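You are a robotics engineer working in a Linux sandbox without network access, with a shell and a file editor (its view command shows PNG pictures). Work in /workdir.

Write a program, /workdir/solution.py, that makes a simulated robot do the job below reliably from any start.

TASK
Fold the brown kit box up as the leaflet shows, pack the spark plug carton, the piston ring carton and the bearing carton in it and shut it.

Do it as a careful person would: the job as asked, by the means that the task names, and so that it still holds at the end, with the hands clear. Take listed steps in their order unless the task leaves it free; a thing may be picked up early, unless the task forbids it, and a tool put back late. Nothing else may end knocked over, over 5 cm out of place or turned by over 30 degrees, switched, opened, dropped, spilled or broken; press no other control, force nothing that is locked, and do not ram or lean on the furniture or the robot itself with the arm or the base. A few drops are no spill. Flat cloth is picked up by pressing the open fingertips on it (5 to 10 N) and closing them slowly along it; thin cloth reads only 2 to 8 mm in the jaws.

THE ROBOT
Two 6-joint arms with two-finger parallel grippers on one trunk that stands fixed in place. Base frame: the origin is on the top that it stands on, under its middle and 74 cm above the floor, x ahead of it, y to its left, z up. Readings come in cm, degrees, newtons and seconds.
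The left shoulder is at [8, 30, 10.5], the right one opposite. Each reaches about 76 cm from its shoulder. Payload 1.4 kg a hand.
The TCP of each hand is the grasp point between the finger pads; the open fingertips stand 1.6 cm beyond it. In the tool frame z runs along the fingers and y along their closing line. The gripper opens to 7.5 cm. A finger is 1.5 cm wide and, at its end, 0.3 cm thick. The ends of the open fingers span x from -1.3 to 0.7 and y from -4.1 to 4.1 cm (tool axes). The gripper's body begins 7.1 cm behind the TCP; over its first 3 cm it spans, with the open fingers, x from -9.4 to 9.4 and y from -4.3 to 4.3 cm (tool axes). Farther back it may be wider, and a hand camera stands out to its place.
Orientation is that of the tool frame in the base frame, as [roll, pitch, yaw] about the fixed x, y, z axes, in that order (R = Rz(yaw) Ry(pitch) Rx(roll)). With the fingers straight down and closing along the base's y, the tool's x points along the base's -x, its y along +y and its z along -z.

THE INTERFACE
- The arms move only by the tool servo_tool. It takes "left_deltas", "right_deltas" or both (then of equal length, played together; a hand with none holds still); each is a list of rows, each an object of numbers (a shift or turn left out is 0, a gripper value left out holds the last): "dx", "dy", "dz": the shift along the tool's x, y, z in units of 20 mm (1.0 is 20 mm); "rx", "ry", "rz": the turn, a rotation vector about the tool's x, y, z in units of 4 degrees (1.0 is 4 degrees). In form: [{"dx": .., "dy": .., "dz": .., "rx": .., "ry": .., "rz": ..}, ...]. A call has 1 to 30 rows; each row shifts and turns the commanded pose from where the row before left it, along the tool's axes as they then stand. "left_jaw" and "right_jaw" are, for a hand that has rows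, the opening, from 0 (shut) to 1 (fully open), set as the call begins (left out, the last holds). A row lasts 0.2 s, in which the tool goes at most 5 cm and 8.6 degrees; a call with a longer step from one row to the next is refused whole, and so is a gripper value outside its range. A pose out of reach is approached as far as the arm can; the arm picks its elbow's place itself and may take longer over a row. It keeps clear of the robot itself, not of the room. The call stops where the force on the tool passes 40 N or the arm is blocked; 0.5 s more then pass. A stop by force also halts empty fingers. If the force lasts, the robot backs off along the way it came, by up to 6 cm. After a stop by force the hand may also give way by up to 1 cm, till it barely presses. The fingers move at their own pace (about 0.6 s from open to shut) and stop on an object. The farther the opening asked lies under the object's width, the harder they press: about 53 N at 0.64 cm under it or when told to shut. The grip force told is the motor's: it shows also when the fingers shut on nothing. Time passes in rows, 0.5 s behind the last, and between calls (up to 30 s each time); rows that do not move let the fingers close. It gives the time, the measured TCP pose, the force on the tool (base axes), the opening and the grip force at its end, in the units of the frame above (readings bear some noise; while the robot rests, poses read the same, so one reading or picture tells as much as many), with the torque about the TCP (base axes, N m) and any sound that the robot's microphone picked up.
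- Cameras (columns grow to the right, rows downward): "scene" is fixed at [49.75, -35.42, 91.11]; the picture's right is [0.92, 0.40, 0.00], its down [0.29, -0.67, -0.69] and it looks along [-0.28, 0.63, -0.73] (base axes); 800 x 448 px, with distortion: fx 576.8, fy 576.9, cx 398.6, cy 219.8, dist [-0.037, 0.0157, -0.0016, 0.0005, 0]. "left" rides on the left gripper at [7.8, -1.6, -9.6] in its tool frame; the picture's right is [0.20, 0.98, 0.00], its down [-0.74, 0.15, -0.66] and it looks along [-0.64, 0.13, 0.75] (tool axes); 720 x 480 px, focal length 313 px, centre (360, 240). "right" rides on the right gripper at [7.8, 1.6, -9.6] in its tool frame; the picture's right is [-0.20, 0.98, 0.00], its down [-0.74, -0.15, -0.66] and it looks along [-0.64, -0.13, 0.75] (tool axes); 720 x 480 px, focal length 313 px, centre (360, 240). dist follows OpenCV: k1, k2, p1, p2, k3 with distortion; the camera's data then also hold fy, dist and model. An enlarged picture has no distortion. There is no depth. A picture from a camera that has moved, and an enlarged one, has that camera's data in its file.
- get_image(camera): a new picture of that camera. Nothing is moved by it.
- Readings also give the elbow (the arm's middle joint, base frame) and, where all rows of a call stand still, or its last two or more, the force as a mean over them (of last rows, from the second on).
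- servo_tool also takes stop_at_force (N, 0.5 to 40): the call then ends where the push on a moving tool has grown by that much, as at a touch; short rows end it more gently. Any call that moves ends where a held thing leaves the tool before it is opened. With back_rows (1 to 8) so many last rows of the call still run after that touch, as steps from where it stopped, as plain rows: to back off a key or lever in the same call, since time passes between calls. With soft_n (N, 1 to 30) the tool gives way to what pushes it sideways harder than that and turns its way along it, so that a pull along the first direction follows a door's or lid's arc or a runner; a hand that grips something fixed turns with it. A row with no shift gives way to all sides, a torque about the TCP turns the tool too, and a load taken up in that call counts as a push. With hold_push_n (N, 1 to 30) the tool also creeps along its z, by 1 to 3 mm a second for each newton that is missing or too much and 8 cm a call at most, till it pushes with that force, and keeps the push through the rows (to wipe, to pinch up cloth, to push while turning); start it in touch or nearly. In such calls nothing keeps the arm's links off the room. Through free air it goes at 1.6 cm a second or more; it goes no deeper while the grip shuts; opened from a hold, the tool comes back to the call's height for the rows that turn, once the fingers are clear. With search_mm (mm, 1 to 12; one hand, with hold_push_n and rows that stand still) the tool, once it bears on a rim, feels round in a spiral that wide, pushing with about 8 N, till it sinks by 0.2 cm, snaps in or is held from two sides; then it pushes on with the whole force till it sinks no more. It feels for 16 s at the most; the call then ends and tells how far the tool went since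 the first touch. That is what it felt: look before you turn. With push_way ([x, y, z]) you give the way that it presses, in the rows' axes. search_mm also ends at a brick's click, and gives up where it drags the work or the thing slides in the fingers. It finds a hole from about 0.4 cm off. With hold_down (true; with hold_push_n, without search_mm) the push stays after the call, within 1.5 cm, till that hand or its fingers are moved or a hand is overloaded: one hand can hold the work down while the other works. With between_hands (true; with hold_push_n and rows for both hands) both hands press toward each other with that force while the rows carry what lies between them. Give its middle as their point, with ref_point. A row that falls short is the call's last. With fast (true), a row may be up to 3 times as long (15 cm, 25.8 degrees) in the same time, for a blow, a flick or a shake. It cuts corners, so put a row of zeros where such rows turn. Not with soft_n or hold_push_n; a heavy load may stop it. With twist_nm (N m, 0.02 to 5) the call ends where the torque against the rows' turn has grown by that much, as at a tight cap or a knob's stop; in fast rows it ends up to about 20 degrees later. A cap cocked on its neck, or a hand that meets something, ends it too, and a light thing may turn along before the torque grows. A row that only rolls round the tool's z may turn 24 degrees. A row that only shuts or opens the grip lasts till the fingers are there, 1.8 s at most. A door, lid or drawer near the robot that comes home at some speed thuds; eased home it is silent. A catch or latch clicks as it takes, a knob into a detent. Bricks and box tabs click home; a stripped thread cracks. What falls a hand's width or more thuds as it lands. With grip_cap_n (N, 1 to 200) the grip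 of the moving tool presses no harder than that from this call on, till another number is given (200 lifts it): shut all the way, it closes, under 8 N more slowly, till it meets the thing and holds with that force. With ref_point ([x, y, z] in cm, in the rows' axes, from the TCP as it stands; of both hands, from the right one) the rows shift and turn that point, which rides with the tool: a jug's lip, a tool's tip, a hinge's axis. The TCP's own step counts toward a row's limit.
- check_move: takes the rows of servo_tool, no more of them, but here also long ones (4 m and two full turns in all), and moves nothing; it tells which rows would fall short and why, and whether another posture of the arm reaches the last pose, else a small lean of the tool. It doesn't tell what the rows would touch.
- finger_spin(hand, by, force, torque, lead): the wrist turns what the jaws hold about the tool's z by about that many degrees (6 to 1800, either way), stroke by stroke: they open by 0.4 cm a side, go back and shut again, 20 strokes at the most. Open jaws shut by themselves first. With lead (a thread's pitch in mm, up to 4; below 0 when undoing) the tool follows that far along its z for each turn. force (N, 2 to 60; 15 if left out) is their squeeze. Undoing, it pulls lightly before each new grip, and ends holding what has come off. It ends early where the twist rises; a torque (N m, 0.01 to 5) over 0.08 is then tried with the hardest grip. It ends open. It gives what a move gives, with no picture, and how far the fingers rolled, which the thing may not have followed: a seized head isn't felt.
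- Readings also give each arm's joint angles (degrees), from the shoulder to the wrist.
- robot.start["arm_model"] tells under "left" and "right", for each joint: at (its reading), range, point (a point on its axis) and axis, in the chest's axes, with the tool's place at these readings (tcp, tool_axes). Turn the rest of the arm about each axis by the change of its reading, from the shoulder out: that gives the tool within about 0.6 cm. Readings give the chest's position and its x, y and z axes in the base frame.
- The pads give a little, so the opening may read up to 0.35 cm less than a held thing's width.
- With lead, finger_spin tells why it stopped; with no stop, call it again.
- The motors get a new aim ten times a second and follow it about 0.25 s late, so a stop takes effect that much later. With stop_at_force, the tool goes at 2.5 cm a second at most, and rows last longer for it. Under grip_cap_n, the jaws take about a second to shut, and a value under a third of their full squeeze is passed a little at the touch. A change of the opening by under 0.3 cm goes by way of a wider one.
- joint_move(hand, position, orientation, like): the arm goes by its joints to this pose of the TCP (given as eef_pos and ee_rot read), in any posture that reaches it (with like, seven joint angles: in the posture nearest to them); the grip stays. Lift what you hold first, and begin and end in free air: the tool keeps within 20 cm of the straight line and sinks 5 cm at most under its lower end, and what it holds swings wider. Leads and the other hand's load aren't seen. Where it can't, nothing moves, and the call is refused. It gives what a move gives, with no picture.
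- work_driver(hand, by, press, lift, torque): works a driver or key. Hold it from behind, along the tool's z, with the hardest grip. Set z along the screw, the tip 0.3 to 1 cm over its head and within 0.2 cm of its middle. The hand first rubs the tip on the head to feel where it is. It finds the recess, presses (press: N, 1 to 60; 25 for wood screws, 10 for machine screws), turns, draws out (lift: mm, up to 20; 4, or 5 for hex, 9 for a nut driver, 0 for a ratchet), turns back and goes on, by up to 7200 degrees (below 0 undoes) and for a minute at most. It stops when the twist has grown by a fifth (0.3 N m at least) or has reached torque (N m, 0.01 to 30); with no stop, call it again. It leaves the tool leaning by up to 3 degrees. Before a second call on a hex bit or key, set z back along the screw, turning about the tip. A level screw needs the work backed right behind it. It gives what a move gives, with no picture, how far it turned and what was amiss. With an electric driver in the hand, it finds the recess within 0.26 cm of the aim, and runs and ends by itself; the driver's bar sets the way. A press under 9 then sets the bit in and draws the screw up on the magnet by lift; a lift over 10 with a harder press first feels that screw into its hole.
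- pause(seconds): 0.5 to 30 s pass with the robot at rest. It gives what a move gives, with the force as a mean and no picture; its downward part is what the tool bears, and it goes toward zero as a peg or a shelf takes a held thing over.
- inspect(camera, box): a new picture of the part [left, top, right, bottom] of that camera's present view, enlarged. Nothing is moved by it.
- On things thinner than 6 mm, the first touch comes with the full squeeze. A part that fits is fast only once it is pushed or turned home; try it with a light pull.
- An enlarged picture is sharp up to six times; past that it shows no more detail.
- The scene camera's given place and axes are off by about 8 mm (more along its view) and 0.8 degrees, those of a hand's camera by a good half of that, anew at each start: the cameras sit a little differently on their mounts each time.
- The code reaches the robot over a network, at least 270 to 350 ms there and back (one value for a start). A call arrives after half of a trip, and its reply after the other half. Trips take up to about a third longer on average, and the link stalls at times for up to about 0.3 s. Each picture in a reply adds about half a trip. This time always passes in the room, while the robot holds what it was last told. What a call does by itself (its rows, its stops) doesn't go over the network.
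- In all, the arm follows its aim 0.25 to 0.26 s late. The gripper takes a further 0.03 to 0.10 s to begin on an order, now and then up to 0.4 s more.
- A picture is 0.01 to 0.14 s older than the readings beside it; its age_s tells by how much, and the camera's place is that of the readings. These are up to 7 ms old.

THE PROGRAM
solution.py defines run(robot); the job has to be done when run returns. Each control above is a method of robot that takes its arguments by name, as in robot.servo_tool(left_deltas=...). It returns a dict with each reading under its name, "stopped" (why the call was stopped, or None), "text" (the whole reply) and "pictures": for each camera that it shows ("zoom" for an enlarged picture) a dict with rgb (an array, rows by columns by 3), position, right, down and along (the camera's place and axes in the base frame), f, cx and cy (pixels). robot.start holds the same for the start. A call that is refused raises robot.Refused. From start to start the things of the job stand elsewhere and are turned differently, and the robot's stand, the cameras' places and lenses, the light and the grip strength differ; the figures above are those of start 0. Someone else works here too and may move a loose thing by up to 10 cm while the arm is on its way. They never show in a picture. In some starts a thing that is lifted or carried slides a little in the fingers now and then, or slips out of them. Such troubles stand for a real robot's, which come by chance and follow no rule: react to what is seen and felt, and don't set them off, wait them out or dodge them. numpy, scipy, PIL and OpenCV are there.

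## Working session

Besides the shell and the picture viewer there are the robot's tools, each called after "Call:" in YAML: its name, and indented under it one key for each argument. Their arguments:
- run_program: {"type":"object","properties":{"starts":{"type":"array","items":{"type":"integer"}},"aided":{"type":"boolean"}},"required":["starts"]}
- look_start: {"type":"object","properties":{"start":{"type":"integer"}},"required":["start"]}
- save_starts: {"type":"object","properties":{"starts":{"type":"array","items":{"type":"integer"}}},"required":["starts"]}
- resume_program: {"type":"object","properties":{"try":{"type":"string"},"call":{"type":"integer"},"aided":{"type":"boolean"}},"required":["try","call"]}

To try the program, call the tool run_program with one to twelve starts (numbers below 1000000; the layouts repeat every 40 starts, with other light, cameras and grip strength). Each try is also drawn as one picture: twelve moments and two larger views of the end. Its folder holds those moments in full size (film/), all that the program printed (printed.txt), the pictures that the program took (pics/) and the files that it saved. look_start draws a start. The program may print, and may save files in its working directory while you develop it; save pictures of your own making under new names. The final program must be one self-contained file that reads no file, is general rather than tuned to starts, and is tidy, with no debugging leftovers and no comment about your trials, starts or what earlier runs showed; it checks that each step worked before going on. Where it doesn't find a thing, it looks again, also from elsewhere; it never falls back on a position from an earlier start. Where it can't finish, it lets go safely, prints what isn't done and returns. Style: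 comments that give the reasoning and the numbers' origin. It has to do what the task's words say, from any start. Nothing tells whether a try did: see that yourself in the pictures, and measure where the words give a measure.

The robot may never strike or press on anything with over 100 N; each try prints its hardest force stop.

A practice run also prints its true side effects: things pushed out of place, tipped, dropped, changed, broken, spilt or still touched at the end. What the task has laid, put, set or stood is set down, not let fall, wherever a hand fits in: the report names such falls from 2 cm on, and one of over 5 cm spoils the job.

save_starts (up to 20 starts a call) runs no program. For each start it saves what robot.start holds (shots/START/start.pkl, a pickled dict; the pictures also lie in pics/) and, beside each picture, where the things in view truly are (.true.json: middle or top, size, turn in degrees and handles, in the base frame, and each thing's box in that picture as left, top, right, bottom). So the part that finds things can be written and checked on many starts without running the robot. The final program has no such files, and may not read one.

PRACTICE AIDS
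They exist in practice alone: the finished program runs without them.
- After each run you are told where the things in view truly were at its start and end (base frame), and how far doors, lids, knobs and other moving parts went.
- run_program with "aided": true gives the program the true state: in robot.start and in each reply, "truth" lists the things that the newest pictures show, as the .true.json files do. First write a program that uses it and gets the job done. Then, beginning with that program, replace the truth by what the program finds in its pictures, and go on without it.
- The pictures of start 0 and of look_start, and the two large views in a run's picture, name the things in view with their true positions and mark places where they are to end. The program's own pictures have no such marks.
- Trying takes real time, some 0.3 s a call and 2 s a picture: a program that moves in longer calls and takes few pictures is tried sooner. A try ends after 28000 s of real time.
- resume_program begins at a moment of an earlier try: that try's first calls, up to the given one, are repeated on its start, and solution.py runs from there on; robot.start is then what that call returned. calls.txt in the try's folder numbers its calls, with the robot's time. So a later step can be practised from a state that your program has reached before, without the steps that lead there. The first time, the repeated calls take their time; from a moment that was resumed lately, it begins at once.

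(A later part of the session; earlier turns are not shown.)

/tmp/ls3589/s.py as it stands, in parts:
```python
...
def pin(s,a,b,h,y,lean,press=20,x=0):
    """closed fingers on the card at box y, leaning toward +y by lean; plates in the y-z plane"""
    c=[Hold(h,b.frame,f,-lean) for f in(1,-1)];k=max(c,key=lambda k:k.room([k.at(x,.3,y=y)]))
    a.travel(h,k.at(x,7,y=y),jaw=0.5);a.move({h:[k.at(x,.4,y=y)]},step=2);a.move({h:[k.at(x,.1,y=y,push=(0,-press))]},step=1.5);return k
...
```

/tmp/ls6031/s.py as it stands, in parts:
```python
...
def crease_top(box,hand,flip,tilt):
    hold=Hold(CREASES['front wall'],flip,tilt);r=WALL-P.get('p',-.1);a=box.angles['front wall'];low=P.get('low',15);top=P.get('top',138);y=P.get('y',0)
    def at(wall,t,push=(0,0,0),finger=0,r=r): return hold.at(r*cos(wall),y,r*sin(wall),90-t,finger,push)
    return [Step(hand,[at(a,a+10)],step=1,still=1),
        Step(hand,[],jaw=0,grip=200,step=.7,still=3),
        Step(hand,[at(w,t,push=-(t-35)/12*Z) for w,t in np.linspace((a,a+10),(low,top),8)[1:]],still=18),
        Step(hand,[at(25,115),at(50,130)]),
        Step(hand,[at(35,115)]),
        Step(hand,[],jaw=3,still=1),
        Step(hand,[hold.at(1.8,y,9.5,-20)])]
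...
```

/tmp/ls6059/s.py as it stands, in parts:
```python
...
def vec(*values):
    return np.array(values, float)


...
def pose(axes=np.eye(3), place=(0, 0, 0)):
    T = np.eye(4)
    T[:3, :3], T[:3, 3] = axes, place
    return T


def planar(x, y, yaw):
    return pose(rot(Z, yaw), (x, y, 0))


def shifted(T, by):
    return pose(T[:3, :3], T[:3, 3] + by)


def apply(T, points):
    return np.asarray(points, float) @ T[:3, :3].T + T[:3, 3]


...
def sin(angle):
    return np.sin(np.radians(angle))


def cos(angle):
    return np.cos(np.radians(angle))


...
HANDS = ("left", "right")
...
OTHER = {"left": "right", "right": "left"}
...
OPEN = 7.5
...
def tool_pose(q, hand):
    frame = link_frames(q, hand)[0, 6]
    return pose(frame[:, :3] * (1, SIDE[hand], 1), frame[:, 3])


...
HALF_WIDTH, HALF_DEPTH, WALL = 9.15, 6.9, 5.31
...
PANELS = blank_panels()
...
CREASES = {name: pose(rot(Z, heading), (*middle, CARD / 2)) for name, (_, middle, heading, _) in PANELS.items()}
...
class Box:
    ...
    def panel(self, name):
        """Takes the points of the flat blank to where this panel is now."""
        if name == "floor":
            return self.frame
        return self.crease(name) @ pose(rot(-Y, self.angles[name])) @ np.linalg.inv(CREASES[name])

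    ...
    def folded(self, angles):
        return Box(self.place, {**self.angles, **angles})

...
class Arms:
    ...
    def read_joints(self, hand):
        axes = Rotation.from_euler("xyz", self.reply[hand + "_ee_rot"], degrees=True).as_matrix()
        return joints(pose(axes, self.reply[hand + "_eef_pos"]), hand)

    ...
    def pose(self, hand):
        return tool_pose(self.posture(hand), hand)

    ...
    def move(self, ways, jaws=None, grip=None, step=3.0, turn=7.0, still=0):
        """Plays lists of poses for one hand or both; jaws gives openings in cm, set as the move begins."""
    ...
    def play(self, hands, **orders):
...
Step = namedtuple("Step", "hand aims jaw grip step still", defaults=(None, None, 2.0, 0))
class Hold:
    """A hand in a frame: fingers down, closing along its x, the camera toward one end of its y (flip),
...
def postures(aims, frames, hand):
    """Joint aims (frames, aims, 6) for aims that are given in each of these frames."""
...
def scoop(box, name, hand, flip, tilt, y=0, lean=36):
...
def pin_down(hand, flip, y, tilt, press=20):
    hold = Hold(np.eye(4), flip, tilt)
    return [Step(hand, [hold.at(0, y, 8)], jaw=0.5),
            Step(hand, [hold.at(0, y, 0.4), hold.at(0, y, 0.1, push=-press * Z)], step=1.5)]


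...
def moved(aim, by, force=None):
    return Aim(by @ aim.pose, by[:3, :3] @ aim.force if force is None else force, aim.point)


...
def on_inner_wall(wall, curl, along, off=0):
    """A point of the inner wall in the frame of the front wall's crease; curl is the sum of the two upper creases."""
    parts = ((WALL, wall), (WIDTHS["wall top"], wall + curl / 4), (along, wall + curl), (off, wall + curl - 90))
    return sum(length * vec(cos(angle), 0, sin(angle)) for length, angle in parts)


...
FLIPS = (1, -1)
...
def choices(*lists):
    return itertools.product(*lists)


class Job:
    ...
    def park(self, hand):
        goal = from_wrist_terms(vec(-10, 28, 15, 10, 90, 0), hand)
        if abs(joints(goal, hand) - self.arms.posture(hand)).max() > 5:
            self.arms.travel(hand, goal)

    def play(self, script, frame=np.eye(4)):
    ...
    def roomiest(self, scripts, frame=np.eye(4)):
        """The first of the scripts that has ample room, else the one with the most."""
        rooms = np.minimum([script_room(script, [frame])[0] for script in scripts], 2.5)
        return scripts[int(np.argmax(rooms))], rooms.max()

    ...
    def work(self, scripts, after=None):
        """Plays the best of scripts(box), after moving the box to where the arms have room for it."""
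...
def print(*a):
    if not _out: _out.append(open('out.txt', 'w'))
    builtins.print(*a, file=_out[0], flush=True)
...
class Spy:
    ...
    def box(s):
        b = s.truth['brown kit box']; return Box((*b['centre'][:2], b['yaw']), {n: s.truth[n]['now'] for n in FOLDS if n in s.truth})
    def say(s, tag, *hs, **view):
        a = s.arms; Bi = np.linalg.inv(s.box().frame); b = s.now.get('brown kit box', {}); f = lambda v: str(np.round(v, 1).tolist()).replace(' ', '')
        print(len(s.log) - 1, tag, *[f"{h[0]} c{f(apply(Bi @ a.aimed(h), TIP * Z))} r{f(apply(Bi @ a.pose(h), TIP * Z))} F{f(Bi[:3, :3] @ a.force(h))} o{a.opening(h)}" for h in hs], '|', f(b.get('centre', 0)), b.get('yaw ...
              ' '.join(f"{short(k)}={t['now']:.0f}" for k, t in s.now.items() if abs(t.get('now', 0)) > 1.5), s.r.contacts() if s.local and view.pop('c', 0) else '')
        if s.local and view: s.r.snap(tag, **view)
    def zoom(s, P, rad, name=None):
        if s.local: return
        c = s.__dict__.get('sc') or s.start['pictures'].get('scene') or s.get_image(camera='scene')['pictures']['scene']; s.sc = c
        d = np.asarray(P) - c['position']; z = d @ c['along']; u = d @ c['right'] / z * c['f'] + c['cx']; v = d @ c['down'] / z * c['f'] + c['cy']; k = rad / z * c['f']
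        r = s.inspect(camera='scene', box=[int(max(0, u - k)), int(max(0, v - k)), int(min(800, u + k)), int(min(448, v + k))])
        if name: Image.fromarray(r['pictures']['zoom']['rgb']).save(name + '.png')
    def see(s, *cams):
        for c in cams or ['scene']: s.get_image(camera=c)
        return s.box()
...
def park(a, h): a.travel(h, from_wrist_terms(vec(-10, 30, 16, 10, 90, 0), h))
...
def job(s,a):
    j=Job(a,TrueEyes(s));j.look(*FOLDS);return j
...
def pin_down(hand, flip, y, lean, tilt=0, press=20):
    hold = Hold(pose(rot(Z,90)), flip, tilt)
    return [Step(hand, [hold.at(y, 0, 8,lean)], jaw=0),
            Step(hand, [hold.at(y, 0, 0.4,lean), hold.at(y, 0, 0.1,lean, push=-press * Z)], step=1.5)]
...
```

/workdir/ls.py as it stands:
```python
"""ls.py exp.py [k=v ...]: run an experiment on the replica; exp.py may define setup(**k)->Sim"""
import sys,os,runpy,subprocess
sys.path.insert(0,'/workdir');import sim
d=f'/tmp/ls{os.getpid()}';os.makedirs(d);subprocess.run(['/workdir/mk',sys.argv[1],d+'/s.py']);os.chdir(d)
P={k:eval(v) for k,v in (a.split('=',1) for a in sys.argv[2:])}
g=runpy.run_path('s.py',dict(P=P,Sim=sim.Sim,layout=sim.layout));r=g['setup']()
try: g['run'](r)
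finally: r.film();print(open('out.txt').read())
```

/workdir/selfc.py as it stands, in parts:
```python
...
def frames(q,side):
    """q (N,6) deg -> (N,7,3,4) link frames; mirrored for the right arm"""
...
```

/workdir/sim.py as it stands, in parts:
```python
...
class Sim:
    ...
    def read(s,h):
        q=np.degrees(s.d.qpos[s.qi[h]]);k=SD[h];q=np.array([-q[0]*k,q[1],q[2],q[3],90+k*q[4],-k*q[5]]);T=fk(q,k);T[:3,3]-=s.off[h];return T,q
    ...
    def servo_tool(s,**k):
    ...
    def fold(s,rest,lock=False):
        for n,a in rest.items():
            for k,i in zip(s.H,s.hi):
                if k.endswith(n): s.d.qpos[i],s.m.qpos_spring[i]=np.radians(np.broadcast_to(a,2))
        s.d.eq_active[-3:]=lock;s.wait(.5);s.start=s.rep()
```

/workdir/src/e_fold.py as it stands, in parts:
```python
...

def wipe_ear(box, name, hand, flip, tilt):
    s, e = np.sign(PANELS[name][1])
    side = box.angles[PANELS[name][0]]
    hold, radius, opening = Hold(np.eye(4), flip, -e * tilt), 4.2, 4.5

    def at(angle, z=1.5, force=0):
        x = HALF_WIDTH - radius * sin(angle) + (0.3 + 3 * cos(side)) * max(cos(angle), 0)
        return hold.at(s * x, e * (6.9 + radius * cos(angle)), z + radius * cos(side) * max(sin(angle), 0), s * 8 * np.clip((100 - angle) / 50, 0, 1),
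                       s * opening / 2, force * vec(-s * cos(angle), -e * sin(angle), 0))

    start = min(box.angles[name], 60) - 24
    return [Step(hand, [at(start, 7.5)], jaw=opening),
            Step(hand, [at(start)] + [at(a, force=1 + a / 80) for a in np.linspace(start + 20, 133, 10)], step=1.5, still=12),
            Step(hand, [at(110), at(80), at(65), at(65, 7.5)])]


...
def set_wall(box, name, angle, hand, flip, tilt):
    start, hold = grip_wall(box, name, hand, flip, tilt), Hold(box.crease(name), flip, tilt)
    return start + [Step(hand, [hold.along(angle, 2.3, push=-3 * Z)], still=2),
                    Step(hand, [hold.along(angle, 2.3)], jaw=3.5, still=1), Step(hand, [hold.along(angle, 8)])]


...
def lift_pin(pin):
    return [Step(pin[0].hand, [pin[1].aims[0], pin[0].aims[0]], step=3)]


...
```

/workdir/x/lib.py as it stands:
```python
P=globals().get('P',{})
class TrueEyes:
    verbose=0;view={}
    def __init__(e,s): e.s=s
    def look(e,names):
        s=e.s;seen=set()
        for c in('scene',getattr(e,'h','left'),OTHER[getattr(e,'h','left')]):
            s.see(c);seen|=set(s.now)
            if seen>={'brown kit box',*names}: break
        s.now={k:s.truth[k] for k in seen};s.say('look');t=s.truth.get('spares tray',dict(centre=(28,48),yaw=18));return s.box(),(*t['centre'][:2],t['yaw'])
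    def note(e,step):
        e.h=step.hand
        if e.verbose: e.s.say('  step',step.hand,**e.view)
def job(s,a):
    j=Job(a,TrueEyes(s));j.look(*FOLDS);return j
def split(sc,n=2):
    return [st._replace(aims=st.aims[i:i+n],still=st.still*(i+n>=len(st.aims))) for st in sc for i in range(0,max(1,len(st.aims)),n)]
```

```bash
cd /workdir && cat > x/roll3.py <<'E'
def setup():
    r=Sim((26,-8,P.get('yaw',5)),(30,60,0),err=P.get('err',0),seed=P.get('seed',0),mu=P.get('mu',.8),kc=P.get('kc',.02));sd,ear=P.get('sd',90),P.get('ear',89)
    r.fold({'side':(sd,sd-4),'ear':(ear,ear-4),'front wall':(6,2),'wall top':(5,2),'inner wall':(20,16)});return r
def lead_front(box, hand, flip, tilt,y):
    hold, wall, curl = Hold(CREASES["front wall"], flip, tilt), P.get('lw', 75), P.get('lc', 25)
    def at(wall, curl, along=2.9,force=0):
        return hold.at(*on_inner_wall(wall, curl, along)+y*Y, 90 - wall - curl,push=force*vec(-1,0,-.3))
    return scoop(box, "inner wall", hand, flip, tilt,y) + [
        Step(hand, [at(*angles,force=5) for angles in np.linspace((5, 50), (wall, curl), 7)], still=12),
        Step(hand, [at(0.75 * wall, curl,force=3), at(0.5 * wall, curl)]),
        Step(hand, [], jaw=3.5, still=1)]
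def crease_top(box,hand,flip,tilt,y):
    hold=Hold(CREASES['front wall'],flip,tilt);r=WALL-P.get('p',-.2);a=box.angles['front wall'];low=P.get('low',8);top=P.get('top',142)
    def at(wall,t,push=(0,0,0),finger=0,r=r): return hold.at(r*cos(wall),y,r*sin(wall),90-t,finger,push)
    return [Step(hand,[at(a,a+10)],step=1,still=1),
        Step(hand,[],jaw=0,grip=200,step=.7,still=3)],[
        Step(hand,[at(w,t,push=-(t-35)/12*Z) for w,t in np.linspace((a,a+10),(low,top),8)[1:]],still=18),
        Step(hand,[at(15,95)])],[
        Step(hand,[at(P.get('again',50),P.get('again',50)+65)],still=4),
        Step(hand,[at(30,100)]),
        Step(hand,[],jaw=3,still=1),
        Step(hand,[hold.at(2.5,y,9.5,-15)])]
def roll(box, hand, flip, tilt=0):
    hold, wall = Hold(CREASES["front wall"], flip, tilt), box.angles["front wall"]
    r=P.get('r',3.6);L=P.get('L',56);h=P.get('h',7)
    def at(wall,lean=L,opening=OPEN,force=0,r=r,down=0):
        return hold.at(r*cos(wall)+.2*sin(wall),0,r*sin(wall)-.2*cos(wall),lean,opening/2,force*vec(-sin(wall),0,cos(wall))-down*Z)
    return [Step(hand,[hold.at(9,0,9,20,OPEN/2),hold.at(11,0,5,L,OPEN/2)],jaw=OPEN),
        Step(hand,[hold.at(8,0,1.5,L,OPEN/2),hold.at(5,0,.6,L,OPEN/2),hold.at(3.4,0,.6,L,OPEN/2)]),
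        Step(hand,[at(w,force=w/90*h,down=2) for w in (30,45,60,75,90)],step=1.5),
        Step(hand,[at(90,38,5,h,down=2)],jaw=5,grip=40,step=1),
        Step(hand,[at(90,20,3.4,h,down=2)],jaw=3.4,step=1),
        Step(hand,[at(90,5,2.2,h,r-.5,down=3)],jaw=2.2,step=1),
        Step(hand,[at(90,0,1,h/2,r-.9,down=P.get('dn',5))],jaw=0,step=1,still=3),
        Step(hand, [hold.at(-0.3, 0, 2.6)], jaw=3, still=2),
        Step(hand, [hold.at(-0.3, 0, 8.5)])]
def front(b,f):
    t=P.get('t',10);y=P.get('y',-2);pin=pin_down('left',f,P.get('py',3),-35,P.get('pf',22));A,B,C=crease_top(b.folded({'front wall':36}),'right',-1,t,y)
    away=[Step('left',[pin[1].aims[0],moved(pin[0].aims[0],planar(0,3,0)),moved(pin[0].aims[0],planar(0,13,0))],step=3)]
    back=[Step('left',[moved(pin[0].aims[0],planar(0,3,0))],step=3),pin[1]]
    return pin+lead_front(b,'right',-1,t,y)+A+away+B+back+C+roll(b,'right',-1,t)
def exp(s,a):
    j=job(s,a);j.eyes.verbose=1;j.eyes.view=dict(az=-4,el=10,at=(0,-9,5),dist=38,c=1);b=j.box.at((0,0,0))
    best=[9,0];n0=j.eyes.note;log=[]
    def note(st):
        n0(st);b=s.box().at((0,0,0));d=np.linalg.norm(apply(b.panel('inner wall'),(0,-18.25,.15))-(0,-6.23,.09));log.append('%.0f,%.0f,%.0f'%tuple(b.angles[n] for n in('front wall','wall top','inner wall')))
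        if d<best[0]: best[:]=d,b.angles['wall top']
    j.eyes.note=note
    sc,room=j.roomiest([front(b,f) for f in FLIPS],j.box.frame);print(room);j.play(sc,j.box.frame)
    b=s.see();print('RES',log[18],'ok' if 'click' in a.heard else '%.2f/%.0f'%tuple(best))
    if s.local: del s.r.frames[:12]
E
python3 ls.py x/roll3.py | ./fl
```

```text
1 look | [26.0,-8.0,0.1] 5  wt=5 ls=90 iw=20 rs=90 fw=5 rfe=89 lfe=89 
0.8243482075317434
2  r[-0.2,2.5,8.5] F[2.5,-4.9,2.8] o0.5 | [26.0,-8.0,0.1] 5  lfe=89 ls=90 rfe=89 rs=90 iw=20 wt=5 fw=5 {}
3  r[-0.5,2.9,0.6] F[0.7,-1.1,28.3] o0.5 | [26.0,-8.0,0.1] 5  lfe=89 ls=90 rfe=89 rs=90 iw=19 wt=5 fw=5 {}
4  r[-1.9,-17.2,5.2] F[0.8,0.7,2.6] o3.0 | [26.0,-8.0,0.1] 5  lfe=89 ls=90 rfe=89 rs=90 iw=19 wt=5 fw=5 {}
5  r[-1.5,-14.2,1.8] F[3.8,-6.7,1.3] o3.0 | [26.0,-8.0,0.1] 5  lfe=89 ls=90 rfe=89 rs=90 iw=24 wt=5 fw=5 {iw/B: 0.9}
6  r[-1.6,-13.6,1.6] F[0.2,0.1,0.8] o0.26 | [26.3,-8.8,0.1] 4  lfe=86 ls=89 rfe=86 rs=89 iw=39 wt=10 fw=3 {iw/A: 35.3, iw/B: 35.2}
7  r[-1.9,-8.7,7.7] F[-0.5,-2.1,-6.5] o-0.01 | [26.2,-5.6,0.2] 5  lfe=89 ls=88 rfe=89 rs=88 iw=20 wt=7 fw=70 {iw/A: 26.0, iw/B: 14.3}
8  r[-2.1,-12.3,6.0] F[-0.1,3.9,-3.4] o0.02 | [26.5,-8.4,0.2] 3  lfe=87 ls=88 rfe=87 rs=88 iw=17 wt=3 fw=42 {iw/A: 11.7, iw/B: 19.7}
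9  r[-2.1,-12.3,6.1] F[0.3,0.9,-2.2] o3.5 | [26.5,-8.6,0.1] 4  lfe=87 ls=88 rfe=87 rs=88 iw=18 wt=3 fw=36 {}
10  r[-1.8,-10.9,3.4] F[0.5,1.7,3.1] o3.5 | [26.5,-8.5,0.1] 4  lfe=87 ls=88 rfe=87 rs=88 iw=18 wt=3 fw=36 {}
11  r[-1.8,-10.9,3.4] F[0.0,0.6,2.7] o0.29 | [26.5,-8.5,0.1] 4  lfe=87 ls=88 rfe=87 rs=88 wt=6 fw=40 {fw/A: 22.7, fw/B: 10.8, A/wt: 5.6, B/wt: 18.4, iw/A: 13.6, iw/B: 13.0}
12  r[-0.4,15.7,8.6] F[2.0,-4.4,1.9] o0.5 | [26.3,-8.3,0.2] 4  lfe=87 ls=88 rfe=87 rs=88 wt=5 fw=40 {fw/A: 20.6, fw/B: 13.4, A/wt: 5.0, B/wt: 11.8, iw/A: 16.4, iw/B: 16.5}
  ! 13 ["ARM TOUCH {(right back ear, right4): 0.7, (left side, right6): 3.9}"]
14  r[-1.7,-12.3,1.2] F[0.7,-0.2,11.3] o0.25 | [25.9,-7.8,0.2] 6  lfe=82 ls=90 rfe=87 rs=89 iw=76 wt=62 fw=4 {lfe/A: 15.3, A/wt: 26.5, iw/A: 68.1, iw/B: 56.8}
15  r[-1.5,-12.5,1.9] F[3.4,4.0,2.9] o0.11 | [26.1,-8.1,0.3] 4 1 lfe=82 ls=89 rfe=87 rs=89 iw=36 wt=49 fw=12 bw=-2 {A/wt: 5.7, iw/A: 39.0, iw/B: 40.8}
16  r[-0.1,5.3,8.1] F[-1.8,4.8,-1.9] o0.5 | [26.0,-7.7,0.3] 5 1 lfe=82 ls=89 rfe=87 rs=89 iw=38 wt=46 fw=12 bw=-2 {A/wt: 5.2, iw/A: 39.9, iw/B: 42.1}
17  r[-0.2,2.7,0.6] F[1.6,0.6,28.3] o0.5 | [26.0,-7.7,0.1] 5  lfe=82 ls=89 rfe=87 rs=89 iw=39 wt=45 fw=10 {A/wt: 6.9, iw/A: 39.5, iw/B: 42.1}
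18  r[-1.6,-11.1,4.2] F[-4.0,-5.5,-3.6] o0.26 | [26.0,-7.7,0.1] 5  lfe=84 ls=87 rfe=87 rs=89 iw=33 wt=45 fw=38 {A/wt: 33.8, iw/A: 2.0, iw/B: 53.0}
19  r[-1.6,-12.0,3.1] F[3.2,4.6,2.0] o0.25 | [25.9,-7.8,0.1] 5  lfe=84 ls=87 rfe=87 rs=89 iw=33 wt=43 fw=24 {A/wt: 7.4, iw/A: 38.5, iw/B: 42.2}
20  r[-1.4,-11.9,3.1] F[3.2,3.9,1.3] o3.0 | [25.9,-7.8,0.1] 5  lfe=84 ls=87 rfe=87 rs=89 iw=33 wt=43 fw=23 {}
21  r[-1.0,-9.4,9.7] F[-2.9,-5.1,-3.1] o3.0 | [25.9,-7.8,0.1] 5  lfe=84 ls=87 rfe=87 rs=89 iw=36 wt=44 fw=23 {}
22  r[0.7,-16.1,8.0] F[-2.2,6.0,-2.3] o7.5 | [25.9,-7.9,0.1] 5  lfe=84 ls=87 rfe=87 rs=89 iw=36 wt=44 fw=23 {}
23  r[0.5,-8.4,4.0] F[4.4,-7.8,1.0] o7.5 | [25.9,-7.9,0.1] 5  lfe=84 ls=87 rfe=87 rs=89 iw=36 wt=44 fw=23 {}
24  r[0.7,-5.9,6.6] F[4.2,-16.0,4.7] o7.5 | [26.0,-7.8,0.1] 5  lfe=88 ls=86 rfe=89 rs=89 iw=36 wt=44 fw=74 {fw/B: 9.1}
25  r[0.7,-5.8,5.2] F[0.8,-8.1,-3.6] o5.03 | [25.9,-7.4,0.1] 5  lfe=89 ls=86 rfe=89 rs=89 iw=45 wt=47 fw=79 {fw/B: 7.0}
26  r[0.7,-5.4,4.5] F[-4.1,-8.8,-1.6] o3.48 | [25.9,-7.3,0.1] 5  lfe=104 ls=88 rfe=90 rs=89 iw=59 wt=51 fw=90 {iw/lfe: 13.7, fw/B: 6.5, iw/A: 6.7}
27  r[0.7,-6.0,4.0] F[-4.3,-10.7,4.7] o2.26 | [25.9,-7.1,0.1] 5  lfe=91 ls=88 rfe=90 rs=89 iw=80 wt=61 fw=90 {lfe/wt: 3.2, fw/rfe: 0.4, rfe/wt: 2.0, fw/B: 7.4, iw/A: 4.5}
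  ! 28 [sound: click]
28  r[0.7,-6.5,3.8] F[2.4,-0.1,12.0] o0.93 | [26.3,-7.2,0.1] 6  lfe=90 ls=88 rfe=90 rs=90 iw=90 wt=90 fw=90 {lfe/wt: 448.5, fw/B: 40.1, iw/A: 40.0}
29  r[0.3,-7.0,3.2] F[0.9,2.2,1.6] o3.0 | [26.5,-7.2,0.1] 6  lfe=90 ls=88 rfe=90 rs=90 iw=90 wt=90 fw=90 {lfe/wt: 517.4}
30  r[0.2,-7.1,8.9] F[-1.2,0.8,-3.0] o3.0 | [26.5,-7.2,0.1] 6  lfe=90 ls=88 rfe=90 rs=90 iw=90 wt=90 fw=90 {lfe/wt: 517.8}
RES 23,44,36 ok
clock 60.640000000028145
```

```bash
cd /workdir && sed -i 's/def wipe_ear(box, name, hand, flip, tilt):/def wipe_ear(box, name, hand, flip, tilt, top=143):/; s/np.linspace(start + 20, 133, 10)\], step=1.5, still=12/np.linspace(start + 20, top, 10)], step=1.5, still=16/' src/e_fold.py && cat >> x/lib.py <<'E'
def unload(s,a,h,up=9):
    v=a.pose(h)[:3,:3].T@Z*up/6/2
    a.reply=s.servo_tool(**{h+'_deltas':[dict(dx=v[0],dy=v[1],dz=v[2])]*6});a.aim[h]=a.read_joints(h);a.sent[h]=shifted(tool_pose(a.aim[h],h),.3*Z)
def setw(j,n,v=94): j.work(lambda b:[set_wall(b,n,v,*w) for w in choices(HANDS,FLIPS,(0,20,-20,35,-35))]);j.look(n)
def rewipe(j,name,top):
    e=np.sign(PANELS[name][1][1])
    j.work(lambda box:[pin+wipe_ear(box,name,hand,e,42,top)+lift_pin(pin) for hand,flip in choices(HANDS,FLIPS) for pin in [pin_down(OTHER[hand],flip,-14*e,20*e)]]);j.look(name)
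E
python3 - <<'E'
s=open('/workdir/x/roll3.py').read()
s=s[:s.index('def exp')]+'''def exp(s,a):
    if not s.local: unload(s,a,'left')
    j=job(s,a)
    rewipe(j,'left front ear',143);rewipe(j,'right front ear',148)
    for n in('left side','right side'): setw(j,n)
    k=[0]
    def note(st):
        if st.hand=='left' and not k[0]: k[0]=1
        elif k[0]:
            k[0]+=1
            if k[0]>5: s.see('right' if 8<k[0]<16 else 'left');s.say('st%d'%k[0],st.hand)
    j.eyes.note=note
    j.work(lambda b:[front(b,f) for f in FLIPS]);j.look('inner wall','wall top');s.zoom(apply(j.box.frame,(0,0,4)),18,'z')
'''
open('/workdir/x/r10.py','w').write(s.replace("P.get('p',-.2)","P.get('p',-.05)").replace("P.get('top',142)","P.get('top',138)"))
E
python3 ls.py x/r10.py | ./fl | cut -c1-200 | grep -v '^[0-9]* st[0-9] '; ./mk x/r10.py
```

```text
1 look | [26.0,-8.0,0.1] 5  rs=90 iw=20 fw=5 rfe=89 lfe=89 ls=90 wt=5 
9 look | [26.1,-8.0,0.2] 5  rs=90 iw=19 fw=5 rfe=89 lfe=93 ls=86 wt=5 
17 look | [26.1,-8.0,0.2] 5  rs=86 iw=19 fw=4 rfe=98 lfe=93 ls=86 wt=5 
25 look | [26.9,-8.3,0.2] 4  rs=86 iw=18 fw=2 rfe=96 lfe=93 ls=90 wt=4 
32 look | [25.8,-8.1,0.2] 4  rs=90 iw=17 fw=3 rfe=96 lfe=92 ls=86 wt=4 
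goal [22. -7. 20.] [1.27] here 0.4
40 look | [21.9,-7.3,0.2] 20  llw=2 rs=90 iw=17 rfe=96 lfe=91 ls=86 wt=4 
48 st10 r c[-1.4,-14.4,1.0] r[-1.4,-14.7,1.1] F[2.8,-6.8,2.0] o3.0 | [21.9,-7.3,0.1] 20  lfe=91 ls=86 llw=2 rfe=96 rs=90 iw=21 wt=4 
50 st11 r c[-1.3,-14.0,0.6] r[-1.4,-13.5,1.3] F[-0.6,-0.3,3.0] o-0.01 | [22.4,-8.3,0.1] 19  lfe=89 ls=86 llw=2 rfe=94 rs=88 iw=41 wt=10 
52 st12 r c[-0.9,-6.7,8.7] r[-1.7,-8.5,8.3] F[0.4,-2.8,-2.2] o0.08 | [21.6,-5.9,0.1] 20  lfe=89 ls=86 llw=2 rfe=94 rs=88 iw=21 wt=7 fw=70 
54 st13 r c[-1.8,-12.3,6.5] r[-2.3,-12.6,6.1] F[-0.3,0.2,1.0] o-0.0 | [22.7,-7.8,0.1] 19  lfe=89 ls=86 llw=2 rfe=94 rs=88 iw=20 wt=4 fw=39 
56 st14 r c[-1.8,-12.1,6.5] r[-1.8,-12.3,6.4] F[0.4,-2.0,2.0] o3.5 | [22.8,-7.9,0.1] 19  lfe=89 ls=86 llw=2 rfe=94 rs=88 iw=20 wt=4 fw=38 
58 st15 r c[-1.9,-10.5,3.4] r[-2.0,-10.4,3.3] F[1.2,1.2,2.8] o3.5 | [22.8,-7.9,0.1] 19  lfe=89 ls=86 llw=2 rfe=94 rs=88 iw=20 wt=4 fw=38 
60 st16 r c[-1.9,-10.5,3.4] r[-1.9,-10.4,3.4] F[0.9,-0.0,2.7] o0.29 | [22.8,-7.9,0.1] 19  lfe=89 ls=86 llw=2 rfe=94 rs=88 wt=2 fw=44 
62 st17 l c[-0.8,16.2,8.3] r[-0.8,16.0,8.6] F[-2.3,-4.3,2.3] o0.5 | [22.6,-7.8,0.2] 19  lfe=89 ls=86 llw=2 rfe=94 rs=88 fw=43 
  ! 64 ["ARM TOUCH {(left side, right6): 1.0}"]
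65 st18 r c[-0.7,-10.5,-1.5] r[-1.7,-12.3,0.9] F[-0.3,0.1,9.0] o0.25 | [21.2,-7.1,1.0] 22 7 lfe=86 ls=90 llw=2 rfe=94 rs=88 iw=77 wt=61 fw=7 lid=-2 bw=-4 
67 st19 r c[-1.4,-12.4,1.6] r[-1.7,-12.7,1.8] F[4.1,3.5,3.0] o0.25 | [21.8,-7.0,0.6] 20 3 lfe=87 ls=88 llw=2 rfe=94 rs=88 iw=39 wt=46 fw=13 lid=-2 bw=-3 
69 st20 l c[0.0,5.1,8.3] r[0.1,5.2,8.1] F[1.5,4.6,-1.9] o0.5 | [21.8,-6.9,0.6] 21 3 lfe=87 ls=88 llw=2 rfe=94 rs=88 iw=38 wt=47 fw=12 lid=-2 bw=-3 
71 st21 l c[-0.5,13.0,-6.3] r[0.1,2.7,0.6] F[0.9,2.8,28.4] o0.5 | [21.7,-7.1,0.1] 20  lfe=87 ls=88 llw=2 rfe=94 rs=88 iw=39 wt=46 fw=10 
73 st22 r c[-1.4,-10.5,4.4] r[-1.7,-11.1,4.2] F[-3.8,-6.0,-3.1] o0.25 | [21.8,-7.1,0.1] 20  lfe=87 ls=88 llw=2 rfe=94 rs=88 iw=32 wt=46 fw=38 
75 st23 r c[-1.3,-11.7,2.9] r[-1.7,-12.0,3.1] F[4.5,3.8,2.5] o0.25 | [21.7,-7.2,0.1] 20  lfe=87 ls=88 llw=2 rfe=94 rs=88 iw=33 wt=44 fw=24 
77 st24 r c[-1.3,-11.7,2.9] r[-1.3,-11.7,3.0] F[4.4,2.4,1.4] o3.0 | [21.7,-7.2,0.1] 20  lfe=87 ls=88 llw=2 rfe=94 rs=88 iw=33 wt=44 fw=24 
79 st25 r c[-1.3,-9.5,9.8] r[-0.9,-9.4,9.7] F[-3.3,-4.6,-3.1] o3.0 | [21.7,-7.2,0.1] 20  lfe=87 ls=88 llw=2 rfe=94 rs=88 iw=33 wt=44 fw=24 
81 st26 r c[0.7,-16.1,8.3] r[0.7,-16.2,7.9] F[-2.3,5.3,-2.4] o7.5 | [21.7,-7.2,0.1] 20  lfe=87 ls=88 llw=2 rfe=94 rs=88 iw=33 wt=44 fw=24 
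83 st27 r c[0.7,-8.5,3.9] r[0.6,-8.4,4.1] F[3.5,-7.3,0.9] o7.5 | [21.7,-7.2,0.1] 20  lfe=87 ls=88 llw=2 rfe=94 rs=88 iw=33 wt=44 fw=24 
85 st28 r c[-0.1,-4.1,7.8] r[0.8,-6.0,6.6] F[3.3,-16.4,4.3] o7.5 | [21.7,-7.1,0.1] 20  lfe=88 ls=88 llw=2 rfe=94 rs=88 iw=33 wt=44 fw=73 
87 st29 r c[-0.1,-3.9,6.3] r[0.7,-5.8,5.2] F[0.0,-9.0,-2.5] o5.03 | [21.7,-6.8,0.1] 20  lfe=89 ls=88 llw=2 rfe=94 rs=88 iw=45 wt=48 fw=78 
89 st30 r c[0.6,-3.8,5.2] r[0.8,-5.7,4.4] F[0.2,-7.5,-3.8] o3.44 | [21.5,-6.7,0.1] 20  lfe=90 ls=88 llw=2 rfe=94 rs=88 iw=60 wt=56 fw=87 
91 st31 r c[1.1,-3.8,3.8] r[0.8,-6.0,3.9] F[-4.8,-9.6,4.3] o2.26 | [21.5,-6.5,0.1] 20  lfe=91 ls=88 llw=2 rfe=90 rs=89 iw=81 wt=63 fw=90 
  ! 92 [sound: click]
93 st32 r c[-0.3,-5.8,2.5] r[0.6,-6.5,3.8] F[3.6,-0.8,12.1] o0.93 | [22.3,-6.4,0.1] 22  lfe=90 ls=87 llw=2 rfe=90 rs=90 iw=90 wt=90 fw=90 
95 st33 r c[-0.4,-7.3,2.9] r[0.0,-7.0,3.2] F[1.1,1.8,1.4] o3.0 | [22.4,-6.4,0.1] 22  lfe=90 ls=87 llw=2 rfe=90 rs=90 iw=90 wt=90 fw=90 
97 st34 r c[-0.4,-7.3,8.8] r[-0.1,-7.0,8.9] F[-0.9,1.1,-3.1] o3.0 | [22.4,-6.4,0.1] 22  lfe=90 ls=87 llw=2 rfe=90 rs=90 iw=90 wt=90 fw=90 
98 look | [22.4,-6.4,0.1] 22  llw=2 rs=90 iw=90 fw=90 rfe=90 lfe=90 ls=87 wt=90 
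clock 132.91999999990657
```

Call:
resume_program:
  try: "037_start15"
  call: 197
  aided: true

```text
start 15: the program ran to its end; ended at 606 s after 101 calls; force stops 0; side effects: kit tray was pushed out of place; kit box is still touched; kit box front is still touched; kit box inner is still touched; picture: runs/039_start15/film.png
truly, at the start (base frame, cm): brown kit box middle [27.0, -10.2, 0.2], turned 138.0 degrees; spark plug carton middle [29.8, 34.4, 1.5], turned 13.0 degrees; brown kit box inside top [26.8, -10.3, 0.3], turned 138.0 degrees; piston ring carton middle [31.6, 26.9, 1.3], turned 13.0 degrees; bearing carton middle [33.6, 18.7, 1.4], turned 13.0 degrees; spares tray middle [31.7, 26.5, 0.5], turned 13.0 degrees; brown kit box left back ear middle [29.3, -25.2, 0.2], turned to 0.0 degrees (shut 90.0, open 0.0); brown kit box left side middle [35.7, -18.2, 0.2], turned to -0.0 degrees (shut 90.0, open 0.0); brown kit box left lid wing middle [22.1, -31.4, 0.2], turned to 0.0 degrees (shut 90.0, open 0.0); brown kit box left front ear middle [42.1, -11.1, 0.2], turned to -0.0 degrees (shut 90.0, open 0.0); brown kit box back wall middle [20.5, -17.3, 0.2], turned to -0.0 degrees (shut 90.0, open 0.0); brown kit box lid middle [14.4, -24.0, 0.2], turned to 0.0 degrees (shut 90.0, open 0.0); brown kit box front wall middle [33.4, -3.1, 0.2], turned to -0.0 degrees (shut 90.0, open 0.0); brown kit box inner wall middle [37.4, 1.3, 0.2], turned to 0.0 degrees (shut 90.0, open 0.0); brown kit box right front ear middle [24.6, 4.7, 0.2], turned to -0.0 degrees (shut 90.0, open 0.0); brown kit box wall top middle [35.4, -0.9, 0.2], turned to -0.0 degrees (shut 90.0, open 0.0)
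truly, at the end (base frame, cm): brown kit box middle [20.2, -6.8, 0.2], turned 19.0 degrees; spark plug carton middle [26.0, 55.6, 1.5], turned 18.0 degrees; brown kit box inside top [20.1, -6.7, 0.3], turned 19.0 degrees; piston ring carton middle [28.4, 48.2, 1.3], turned 18.0 degrees; bearing carton middle [30.9, 40.2, 1.4], turned 18.0 degrees; brown kit box wall top middle [22.4, -13.1, 5.4], turned to 94.6 degrees (shut 90.0, open 0.0); brown kit box inner wall middle [21.5, -10.7, 4.0], turned to 28.1 degrees (shut 90.0, open 0.0); brown kit box front wall middle [22.5, -13.4, 2.8], turned to 88.7 degrees (shut 90.0, open 0.0); brown kit box right front ear middle [28.1, -10.9, 2.7], turned to 92.6 degrees (shut 90.0, open 0.0); brown kit box back wall middle [17.0, 2.2, 0.2], turned to 0.0 degrees (shut 90.0, open 0.0); brown kit box right back ear middle [23.7, 1.8, 2.7], turned to 82.7 degrees (shut 90.0, open 0.0); brown kit box left back ear middle [11.9, -2.2, 2.8], turned to 80.7 degrees (shut 90.0, open 0.0); brown kit box left front ear middle [16.4, -15.1, 2.8], turned to 89.8 degrees (shut 90.0, open 0.0); brown kit box right side middle [28.8, -3.8, 2.8], turned to 91.2 degrees (shut 90.0, open 0.0); brown kit box left side middle [11.5, -9.8, 2.8], turned to 89.8 degrees (shut 90.0, open 0.0); brown kit box lid middle [14.1, 10.8, 0.2], turned to -0.0 degrees (shut 90.0, open 0.0)
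truly, parts that move: brown kit box left back ear turns from 90 (shut) to 0 (open) degrees: 0 at the start, 0 to 81.7 on the way, 80.7 at the end; brown kit box left side turns from 90 (shut) to 0 (open) degrees: -0 at the start, -0 to 92 on the way, 89.8 at the end; brown kit box left lid wing turns from 90 (shut) to 0 (open) degrees: 0 at the start, 0 to 0.6 on the way, 0.6 at the end; brown kit box left front ear turns from 90 (shut) to 0 (open) degrees: -0 at the start, -0 to 154.8 on the way, 89.8 at the end; brown kit box back wall turns from 90 (shut) to 0 (open) degrees: -0 at the start, -0.9 to 2 on the way, 0 at the end; brown kit box lid turns from 90 (shut) to 0 (open) degrees: 0 at the start, -0.1 to 0.1 on the way, -0 at the end; brown kit box front wall turns from 90 (shut) to 0 (open) degrees: -0 at the start, -0 to 90.6 on the way, 88.7 at the end; brown kit box inner wall turns from 90 (shut) to 0 (open) degrees: 0 at the start, 0 to 31.1 on the way, 28.1 at the end
```

```bash
cd /workdir && ./pr | ./fl | sed 's/ c\[[^]]*\]//'
```

```text
4 look | [22.6,-2.3,0.2] 1.0  wt=6 iw=24 rfe=86 lfe=84 ls=89 fw=9 
goal [26. -1.  0.] [4.58] here 1.4
12 look | [25.0,-0.9,0.2] 0.0  wt=6 iw=24 rfe=86 lfe=84 ls=84 fw=9 rs=91 
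20 look | [25.0,-0.9,0.2] 0.0  wt=6 iw=23 rfe=86 lfe=91 ls=81 fw=8 
28 look | [25.0,-0.9,0.2] 0.0  wt=6 iw=23 rfe=99 lfe=91 fw=8 rs=77 
36 look | [24.8,-1.0,0.2] 0.0  wt=6 iw=23 rfe=99 lfe=91 ls=90 fw=8 rs=77 
43 look | [24.1,-0.9,0.2] 0.0  wt=6 iw=23 rfe=99 lfe=91 ls=89 fw=8 rs=91 
goal [22. -7. 20.] [1.27] here -0.6
50 st6 l r[9.8,-1.1,7.3] F[-0.8,1.2,-1.5] o3.01 | [20.9,-6.7,0.2] 19.0  rs=91 rfe=99 fw=8 wt=6 lfe=91 iw=23 ls=89 
51 look | [20.9,-6.7,0.2] 19.0  wt=6 iw=23 rfe=99 lfe=91 ls=89 fw=8 rs=91 
53 st7 l r[0.1,2.4,7.8] F[0.6,-1.5,-0.2] o0.5 | [20.9,-6.7,0.2] 19.0  ls=89 rs=91 lfe=91 rfe=99 fw=8 wt=6 iw=23 
55 st8 l r[-0.1,3.6,-0.7] F[-0.5,1.0,23.1] o0.5 | [20.9,-6.7,0.1] 19.0  ls=89 rs=91 rfe=99 lfe=91 fw=8 wt=6 
57 st9 r r[-1.4,-16.9,5.7] F[0.3,-0.2,0.7] o3.01 | [20.9,-6.7,0.1] 19.0  iw=23 wt=6 ls=89 fw=8 rs=91 rfe=99 lfe=91 
59 st10 r r[-1.1,-13.6,3.2] F[1.7,-2.5,0.9] o3.02 | [20.9,-6.7,0.1] 19.0  iw=25 wt=7 fw=11 lfe=91 ls=89 rs=91 rfe=99 
61 st11 r r[-1.3,-14.0,2.7] F[-0.1,1.0,-0.4] o0.23 | [20.9,-6.7,0.1] 19.0  iw=31 wt=10 fw=12 lfe=91 ls=89 rs=91 rfe=99 
63 st12 r r[-1.2,-7.0,8.2] F[-1.3,-4.4,-7.0] o0.23 | [20.9,-6.8,0.3] 19.0 2 iw=9 wt=3 bw=2 fw=86 lfe=91 ls=89 rfe=99 rs=91 
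65 st13 r r[-1.3,-12.2,6.4] F[1.7,5.5,-5.7] o0.23 | [20.9,-6.9,0.4] 19.0 2 iw=12 wt=2 bw=2 fw=45 lfe=91 ls=89 rs=91 rfe=99 
67 st14 r r[-1.2,-11.9,6.0] F[-0.1,-0.0,-0.3] o3.53 | [20.9,-7.0,0.1] 19.0  iw=18 wt=5 fw=45 lfe=91 ls=89 rs=91 rfe=99 
69 st15 r r[-1.2,-11.1,3.6] F[-0.2,0.5,1.6] o3.53 | [20.9,-7.0,0.1] 19.0  wt=5 iw=18 fw=43 lfe=91 rfe=99 ls=89 rs=91 
71 st16 r r[-1.2,-11.1,3.6] F[0.2,-0.2,0.7] o0.23 | [20.9,-7.0,0.1] 19.0  wt=3 iw=3 fw=41 lfe=91 rfe=99 ls=89 rs=91 
73 st17 l r[0.1,15.5,8.1] F[-0.0,-1.6,1.0] o0.5 | [20.9,-6.9,0.2] 19.0  wt=4 iw=3 fw=41 lfe=91 rfe=99 
76 st18 r r[-1.2,-12.0,1.6] F[-0.1,-1.5,11.4] o0.25 | [20.6,-6.8,0.2] 20.0 1 iw=19 wt=108 fw=12 lfe=91 rfe=100 ls=89 
78 st19 r r[-1.2,-12.4,2.0] F[0.5,0.9,-0.1] o0.23 | [20.3,-6.6,0.3] 20.0 1 iw=10 wt=71 fw=15 lfe=91 rfe=98 
80 st20 l r[0.7,5.2,7.5] F[0.2,2.4,-1.1] o0.5 | [20.3,-6.6,0.2] 20.0  iw=10 wt=71 fw=15 lfe=91 rfe=98 rs=91 ls=89 
82 st21 l r[0.6,3.2,-0.7] F[-0.3,2.3,23.7] o0.5 | [20.2,-6.6,0.1] 20.0  iw=8 wt=72 fw=16 lfe=91 rfe=98 rs=91 ls=89 
  ! 83 [the right forearm leant on something, up to 18 N]
84 st22 r r[-1.1,-11.0,4.3] F[-1.7,-3.9,-4.3] o0.23 | [20.2,-6.6,0.1] 19.0  iw=8 wt=63 fw=42 lfe=91 rfe=98 rs=91 ls=89 
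  ! 85 [the right forearm leant on something, up to 14 N]
86 st23 r r[-1.0,-11.8,3.3] F[3.0,0.4,1.8] o0.22 | [20.2,-6.6,0.1] 19.0  iw=6 wt=64 fw=30 lfe=91 rfe=98 rs=91 ls=89 
88 st24 r r[-0.6,-11.8,3.3] F[1.7,1.1,0.6] o3.02 | [20.2,-6.6,0.1] 19.0  iw=12 wt=62 fw=30 lfe=91 rfe=98 rs=91 ls=89 
90 st25 r r[-0.9,-9.9,10.0] F[-0.6,-1.4,-1.2] o3.02 | [20.2,-6.6,0.1] 19.0  iw=12 wt=62 rs=91 fw=30 ls=89 lfe=91 rfe=98 
92 st26 r r[1.3,-16.3,8.7] F[-1.2,3.0,-0.6] o7.45 | [20.2,-6.6,0.1] 19.0  iw=12 wt=62 rs=91 ls=89 rfe=98 fw=30 lfe=91 
94 st27 r r[1.5,-8.8,4.3] F[1.4,-2.9,0.8] o7.45 | [20.2,-6.6,0.1] 19.0  wt=77 iw=22 fw=46 rfe=98 lfe=91 rs=91 ls=89 
96 st28 r r[1.1,-5.2,7.3] F[1.8,-4.3,-1.4] o7.49 | [20.2,-6.6,0.1] 19.0  wt=63 iw=18 fw=90 rfe=98 lfe=91 rs=91 ls=89 
98 st29 r r[1.2,-5.2,6.0] F[-1.0,-5.4,-0.3] o5.06 | [20.2,-6.6,0.1] 19.0  wt=63 iw=18 fw=90 rfe=98 lfe=92 rs=91 ls=89 
100 st30 r r[1.3,-5.5,5.0] F[-2.5,-6.1,1.3] o3.47 | [20.2,-6.6,0.1] 19.0  wt=76 iw=20 fw=91 rfe=98 lfe=96 rs=91 ls=89 
  ! 101 [stopped in row 2 (right hand): the held thing left the tool; the commanded pose is now the measured one]
TROUBLE stopped in row 2 (right hand): the held thing left the tool; the commanded pose is now the measured one
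clock 606.2
```

```bash
cd /workdir
python3 - <<'E'
s=open('/workdir/x/r10.py').read()
s=s[:s.index('def exp')]+'''def exp(s,a):
    j=job(s,a);b=j.box.at((0,0,0))
    for st in roll(b,'right',-1,10)[5:]:
        q=postures(st.aims,[j.box.frame],'right')[0]
        for k in range(3):
            try: a.move({'right':[tool_pose(e,'right') for e in q]},{} if st.jaw is None else {'right':st.jaw},st.grip,st.step,still=st.still);break
            except Trouble: pass
        s.see('left');s.say('st','right')
    unload(s,a,'left');j.park('left');j.park('right');j.look('inner wall','wall top');s.zoom(apply(j.box.frame,(0,0,4)),18,'z')
'''
open('/workdir/x/r11.py','w').write(s)
E
./mk x/r11.py; tail -3 runs/039_start15/calls.txt
```

```text
296 604.2 s servo_tool
297 604.5 s get_image
298 606.2 s servo_tool
```

Call:
resume_program:
  try: "039_start15"
  call: 298
  aided: true

```text
start 15: the program ran to its end; ended at 627 s after 17 calls; force stops 0; side effects: kit tray was pushed out of place; picture: runs/040_start15/film.png
truly, at the start (base frame, cm): brown kit box middle [27.0, -10.2, 0.2], turned 138.0 degrees; spark plug carton middle [29.8, 34.4, 1.5], turned 13.0 degrees; brown kit box inside top [26.8, -10.3, 0.3], turned 138.0 degrees; piston ring carton middle [31.6, 26.9, 1.3], turned 13.0 degrees; bearing carton middle [33.6, 18.7, 1.4], turned 13.0 degrees; spares tray middle [31.7, 26.5, 0.5], turned 13.0 degrees; brown kit box left back ear middle [29.3, -25.2, 0.2], turned to 0.0 degrees (shut 90.0, open 0.0); brown kit box left side middle [35.7, -18.2, 0.2], turned to -0.0 degrees (shut 90.0, open 0.0); brown kit box left lid wing middle [22.1, -31.4, 0.2], turned to 0.0 degrees (shut 90.0, open 0.0); brown kit box left front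 ear middle [42.1, -11.1, 0.2], turned to -0.0 degrees (shut 90.0, open 0.0); brown kit box back wall middle [20.5, -17.3, 0.2], turned to -0.0 degrees (shut 90.0, open 0.0); brown kit box lid middle [14.4, -24.0, 0.2], turned to 0.0 degrees (shut 90.0, open 0.0); brown kit box front wall middle [33.4, -3.1, 0.2], turned to -0.0 degrees (shut 90.0, open 0.0); brown kit box inner wall middle [37.4, 1.3, 0.2], turned to 0.0 degrees (shut 90.0, open 0.0); brown kit box right front ear middle [24.6, 4.7, 0.2], turned to -0.0 degrees (shut 90.0, open 0.0); brown kit box wall top middle [35.4, -0.9, 0.2], turned to -0.0 degrees (shut 90.0, open 0.0)
truly, at the end (base frame, cm): brown kit box middle [19.8, -6.2, 0.2], turned 19.0 degrees; spark plug carton middle [26.0, 55.6, 1.5], turned 18.0 degrees; brown kit box inside top [19.8, -6.0, 0.3], turned 19.0 degrees; piston ring carton middle [28.4, 48.2, 1.3], turned 18.0 degrees; bearing carton middle [30.9, 40.2, 1.4], turned 18.0 degrees; spares tray middle [28.5, 47.9, 0.5], turned 18.0 degrees; brown kit box wall top middle [23.1, -15.7, 4.6], turned to 62.8 degrees (shut 90.0, open 0.0); brown kit box inner wall middle [22.4, -13.6, 6.4], turned to 30.1 degrees (shut 90.0, open 0.0); brown kit box front wall middle [22.6, -14.3, 2.2], turned to 51.7 degrees (shut 90.0, open 0.0); brown kit box right lid wing middle [23.7, 15.2, 0.2], turned to 0.5 degrees (shut 90.0, open 0.0); brown kit box right front ear middle [27.8, -10.4, 2.8], turned to 89.7 degrees (shut 90.0, open 0.0); brown kit box left front ear middle [16.1, -14.5, 2.8], turned to 89.4 degrees (shut 90.0, open 0.0); brown kit box lid flap middle [10.9, 19.5, 0.2], turned to 0.0 degrees (shut 90.0, open 0.0); brown kit box right side middle [28.4, -3.2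, 2.8], turned to 91.0 degrees (shut 90.0, open 0.0); brown kit box lid middle [13.7, 11.4, 0.2], turned to 0.0 degrees (shut 90.0, open 0.0); brown kit box left side middle [11.2, -9.2, 2.8], turned to 89.4 degrees (shut 90.0, open 0.0)
truly, parts that move: brown kit box left back ear turns from 90 (shut) to 0 (open) degrees: 0 at the start, 0 to 81.7 on the way, 80.7 at the end; brown kit box left side turns from 90 (shut) to 0 (open) degrees: -0 at the start, -0 to 92 on the way, 89.4 at the end; brown kit box left lid wing turns from 90 (shut) to 0 (open) degrees: 0 at the start, 0 to 0.5 on the way, 0.5 at the end; brown kit box left front ear turns from 90 (shut) to 0 (open) degrees: -0 at the start, -0 to 154.8 on the way, 89.4 at the end; brown kit box back wall turns from 90 (shut) to 0 (open) degrees: -0 at the start, -0.9 to 2 on the way, -0 at the end; brown kit box lid turns from 90 (shut) to 0 (open) degrees: 0 at the start, -0.1 to 0.1 on the way, 0 at the end; brown kit box front wall turns from 90 (shut) to 0 (open) degrees: -0 at the start, -0 to 90.6 on the way, 51.7 at the end; brown kit box inner wall turns from 90 (shut) to 0 (open) degrees: 0 at the start, 0 to 58.9 on the way, 30.1 at the end
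```

```bash
cd /workdir && ./pr | ./fl | sed 's/ c\[[^]]*\]//'
```

```text
3 look | [20.2,-6.8,0.2] 19.0  fw=89 rs=91 ls=90 lfe=90 iw=34 wt=97 rfe=92 
5 st r r[1.2,-5.8,4.1] F[0.3,-7.3,8.5] o2.3 | [20.1,-6.5,0.2] 19.0  wt=97 iw=42 fw=90 rfe=92 lfe=91 rs=91 ls=90 
7 st r r[1.1,-6.3,3.8] F[-1.0,-6.5,13.3] o1.51 | [20.0,-6.3,0.2] 20.0  wt=98 fw=90 iw=59 rs=91 ls=90 
9 st r r[1.2,-6.0,3.2] F[1.6,1.6,2.3] o3.02 | [20.0,-6.3,0.2] 20.0  wt=96 iw=44 fw=88 rfe=90 lfe=90 rs=91 ls=90 
11 st r r[0.9,-6.9,8.8] F[-0.0,-0.3,-0.5] o3.01 | [19.8,-6.3,0.2] 19.0  iw=30 wt=63 fw=52 rs=91 rfe=90 lfe=89 ls=89 
15 look | [19.8,-6.2,0.2] 19.0  fw=52 rs=91 ls=89 lfe=89 iw=30 wt=63 rfe=90 
clock 625.5
```

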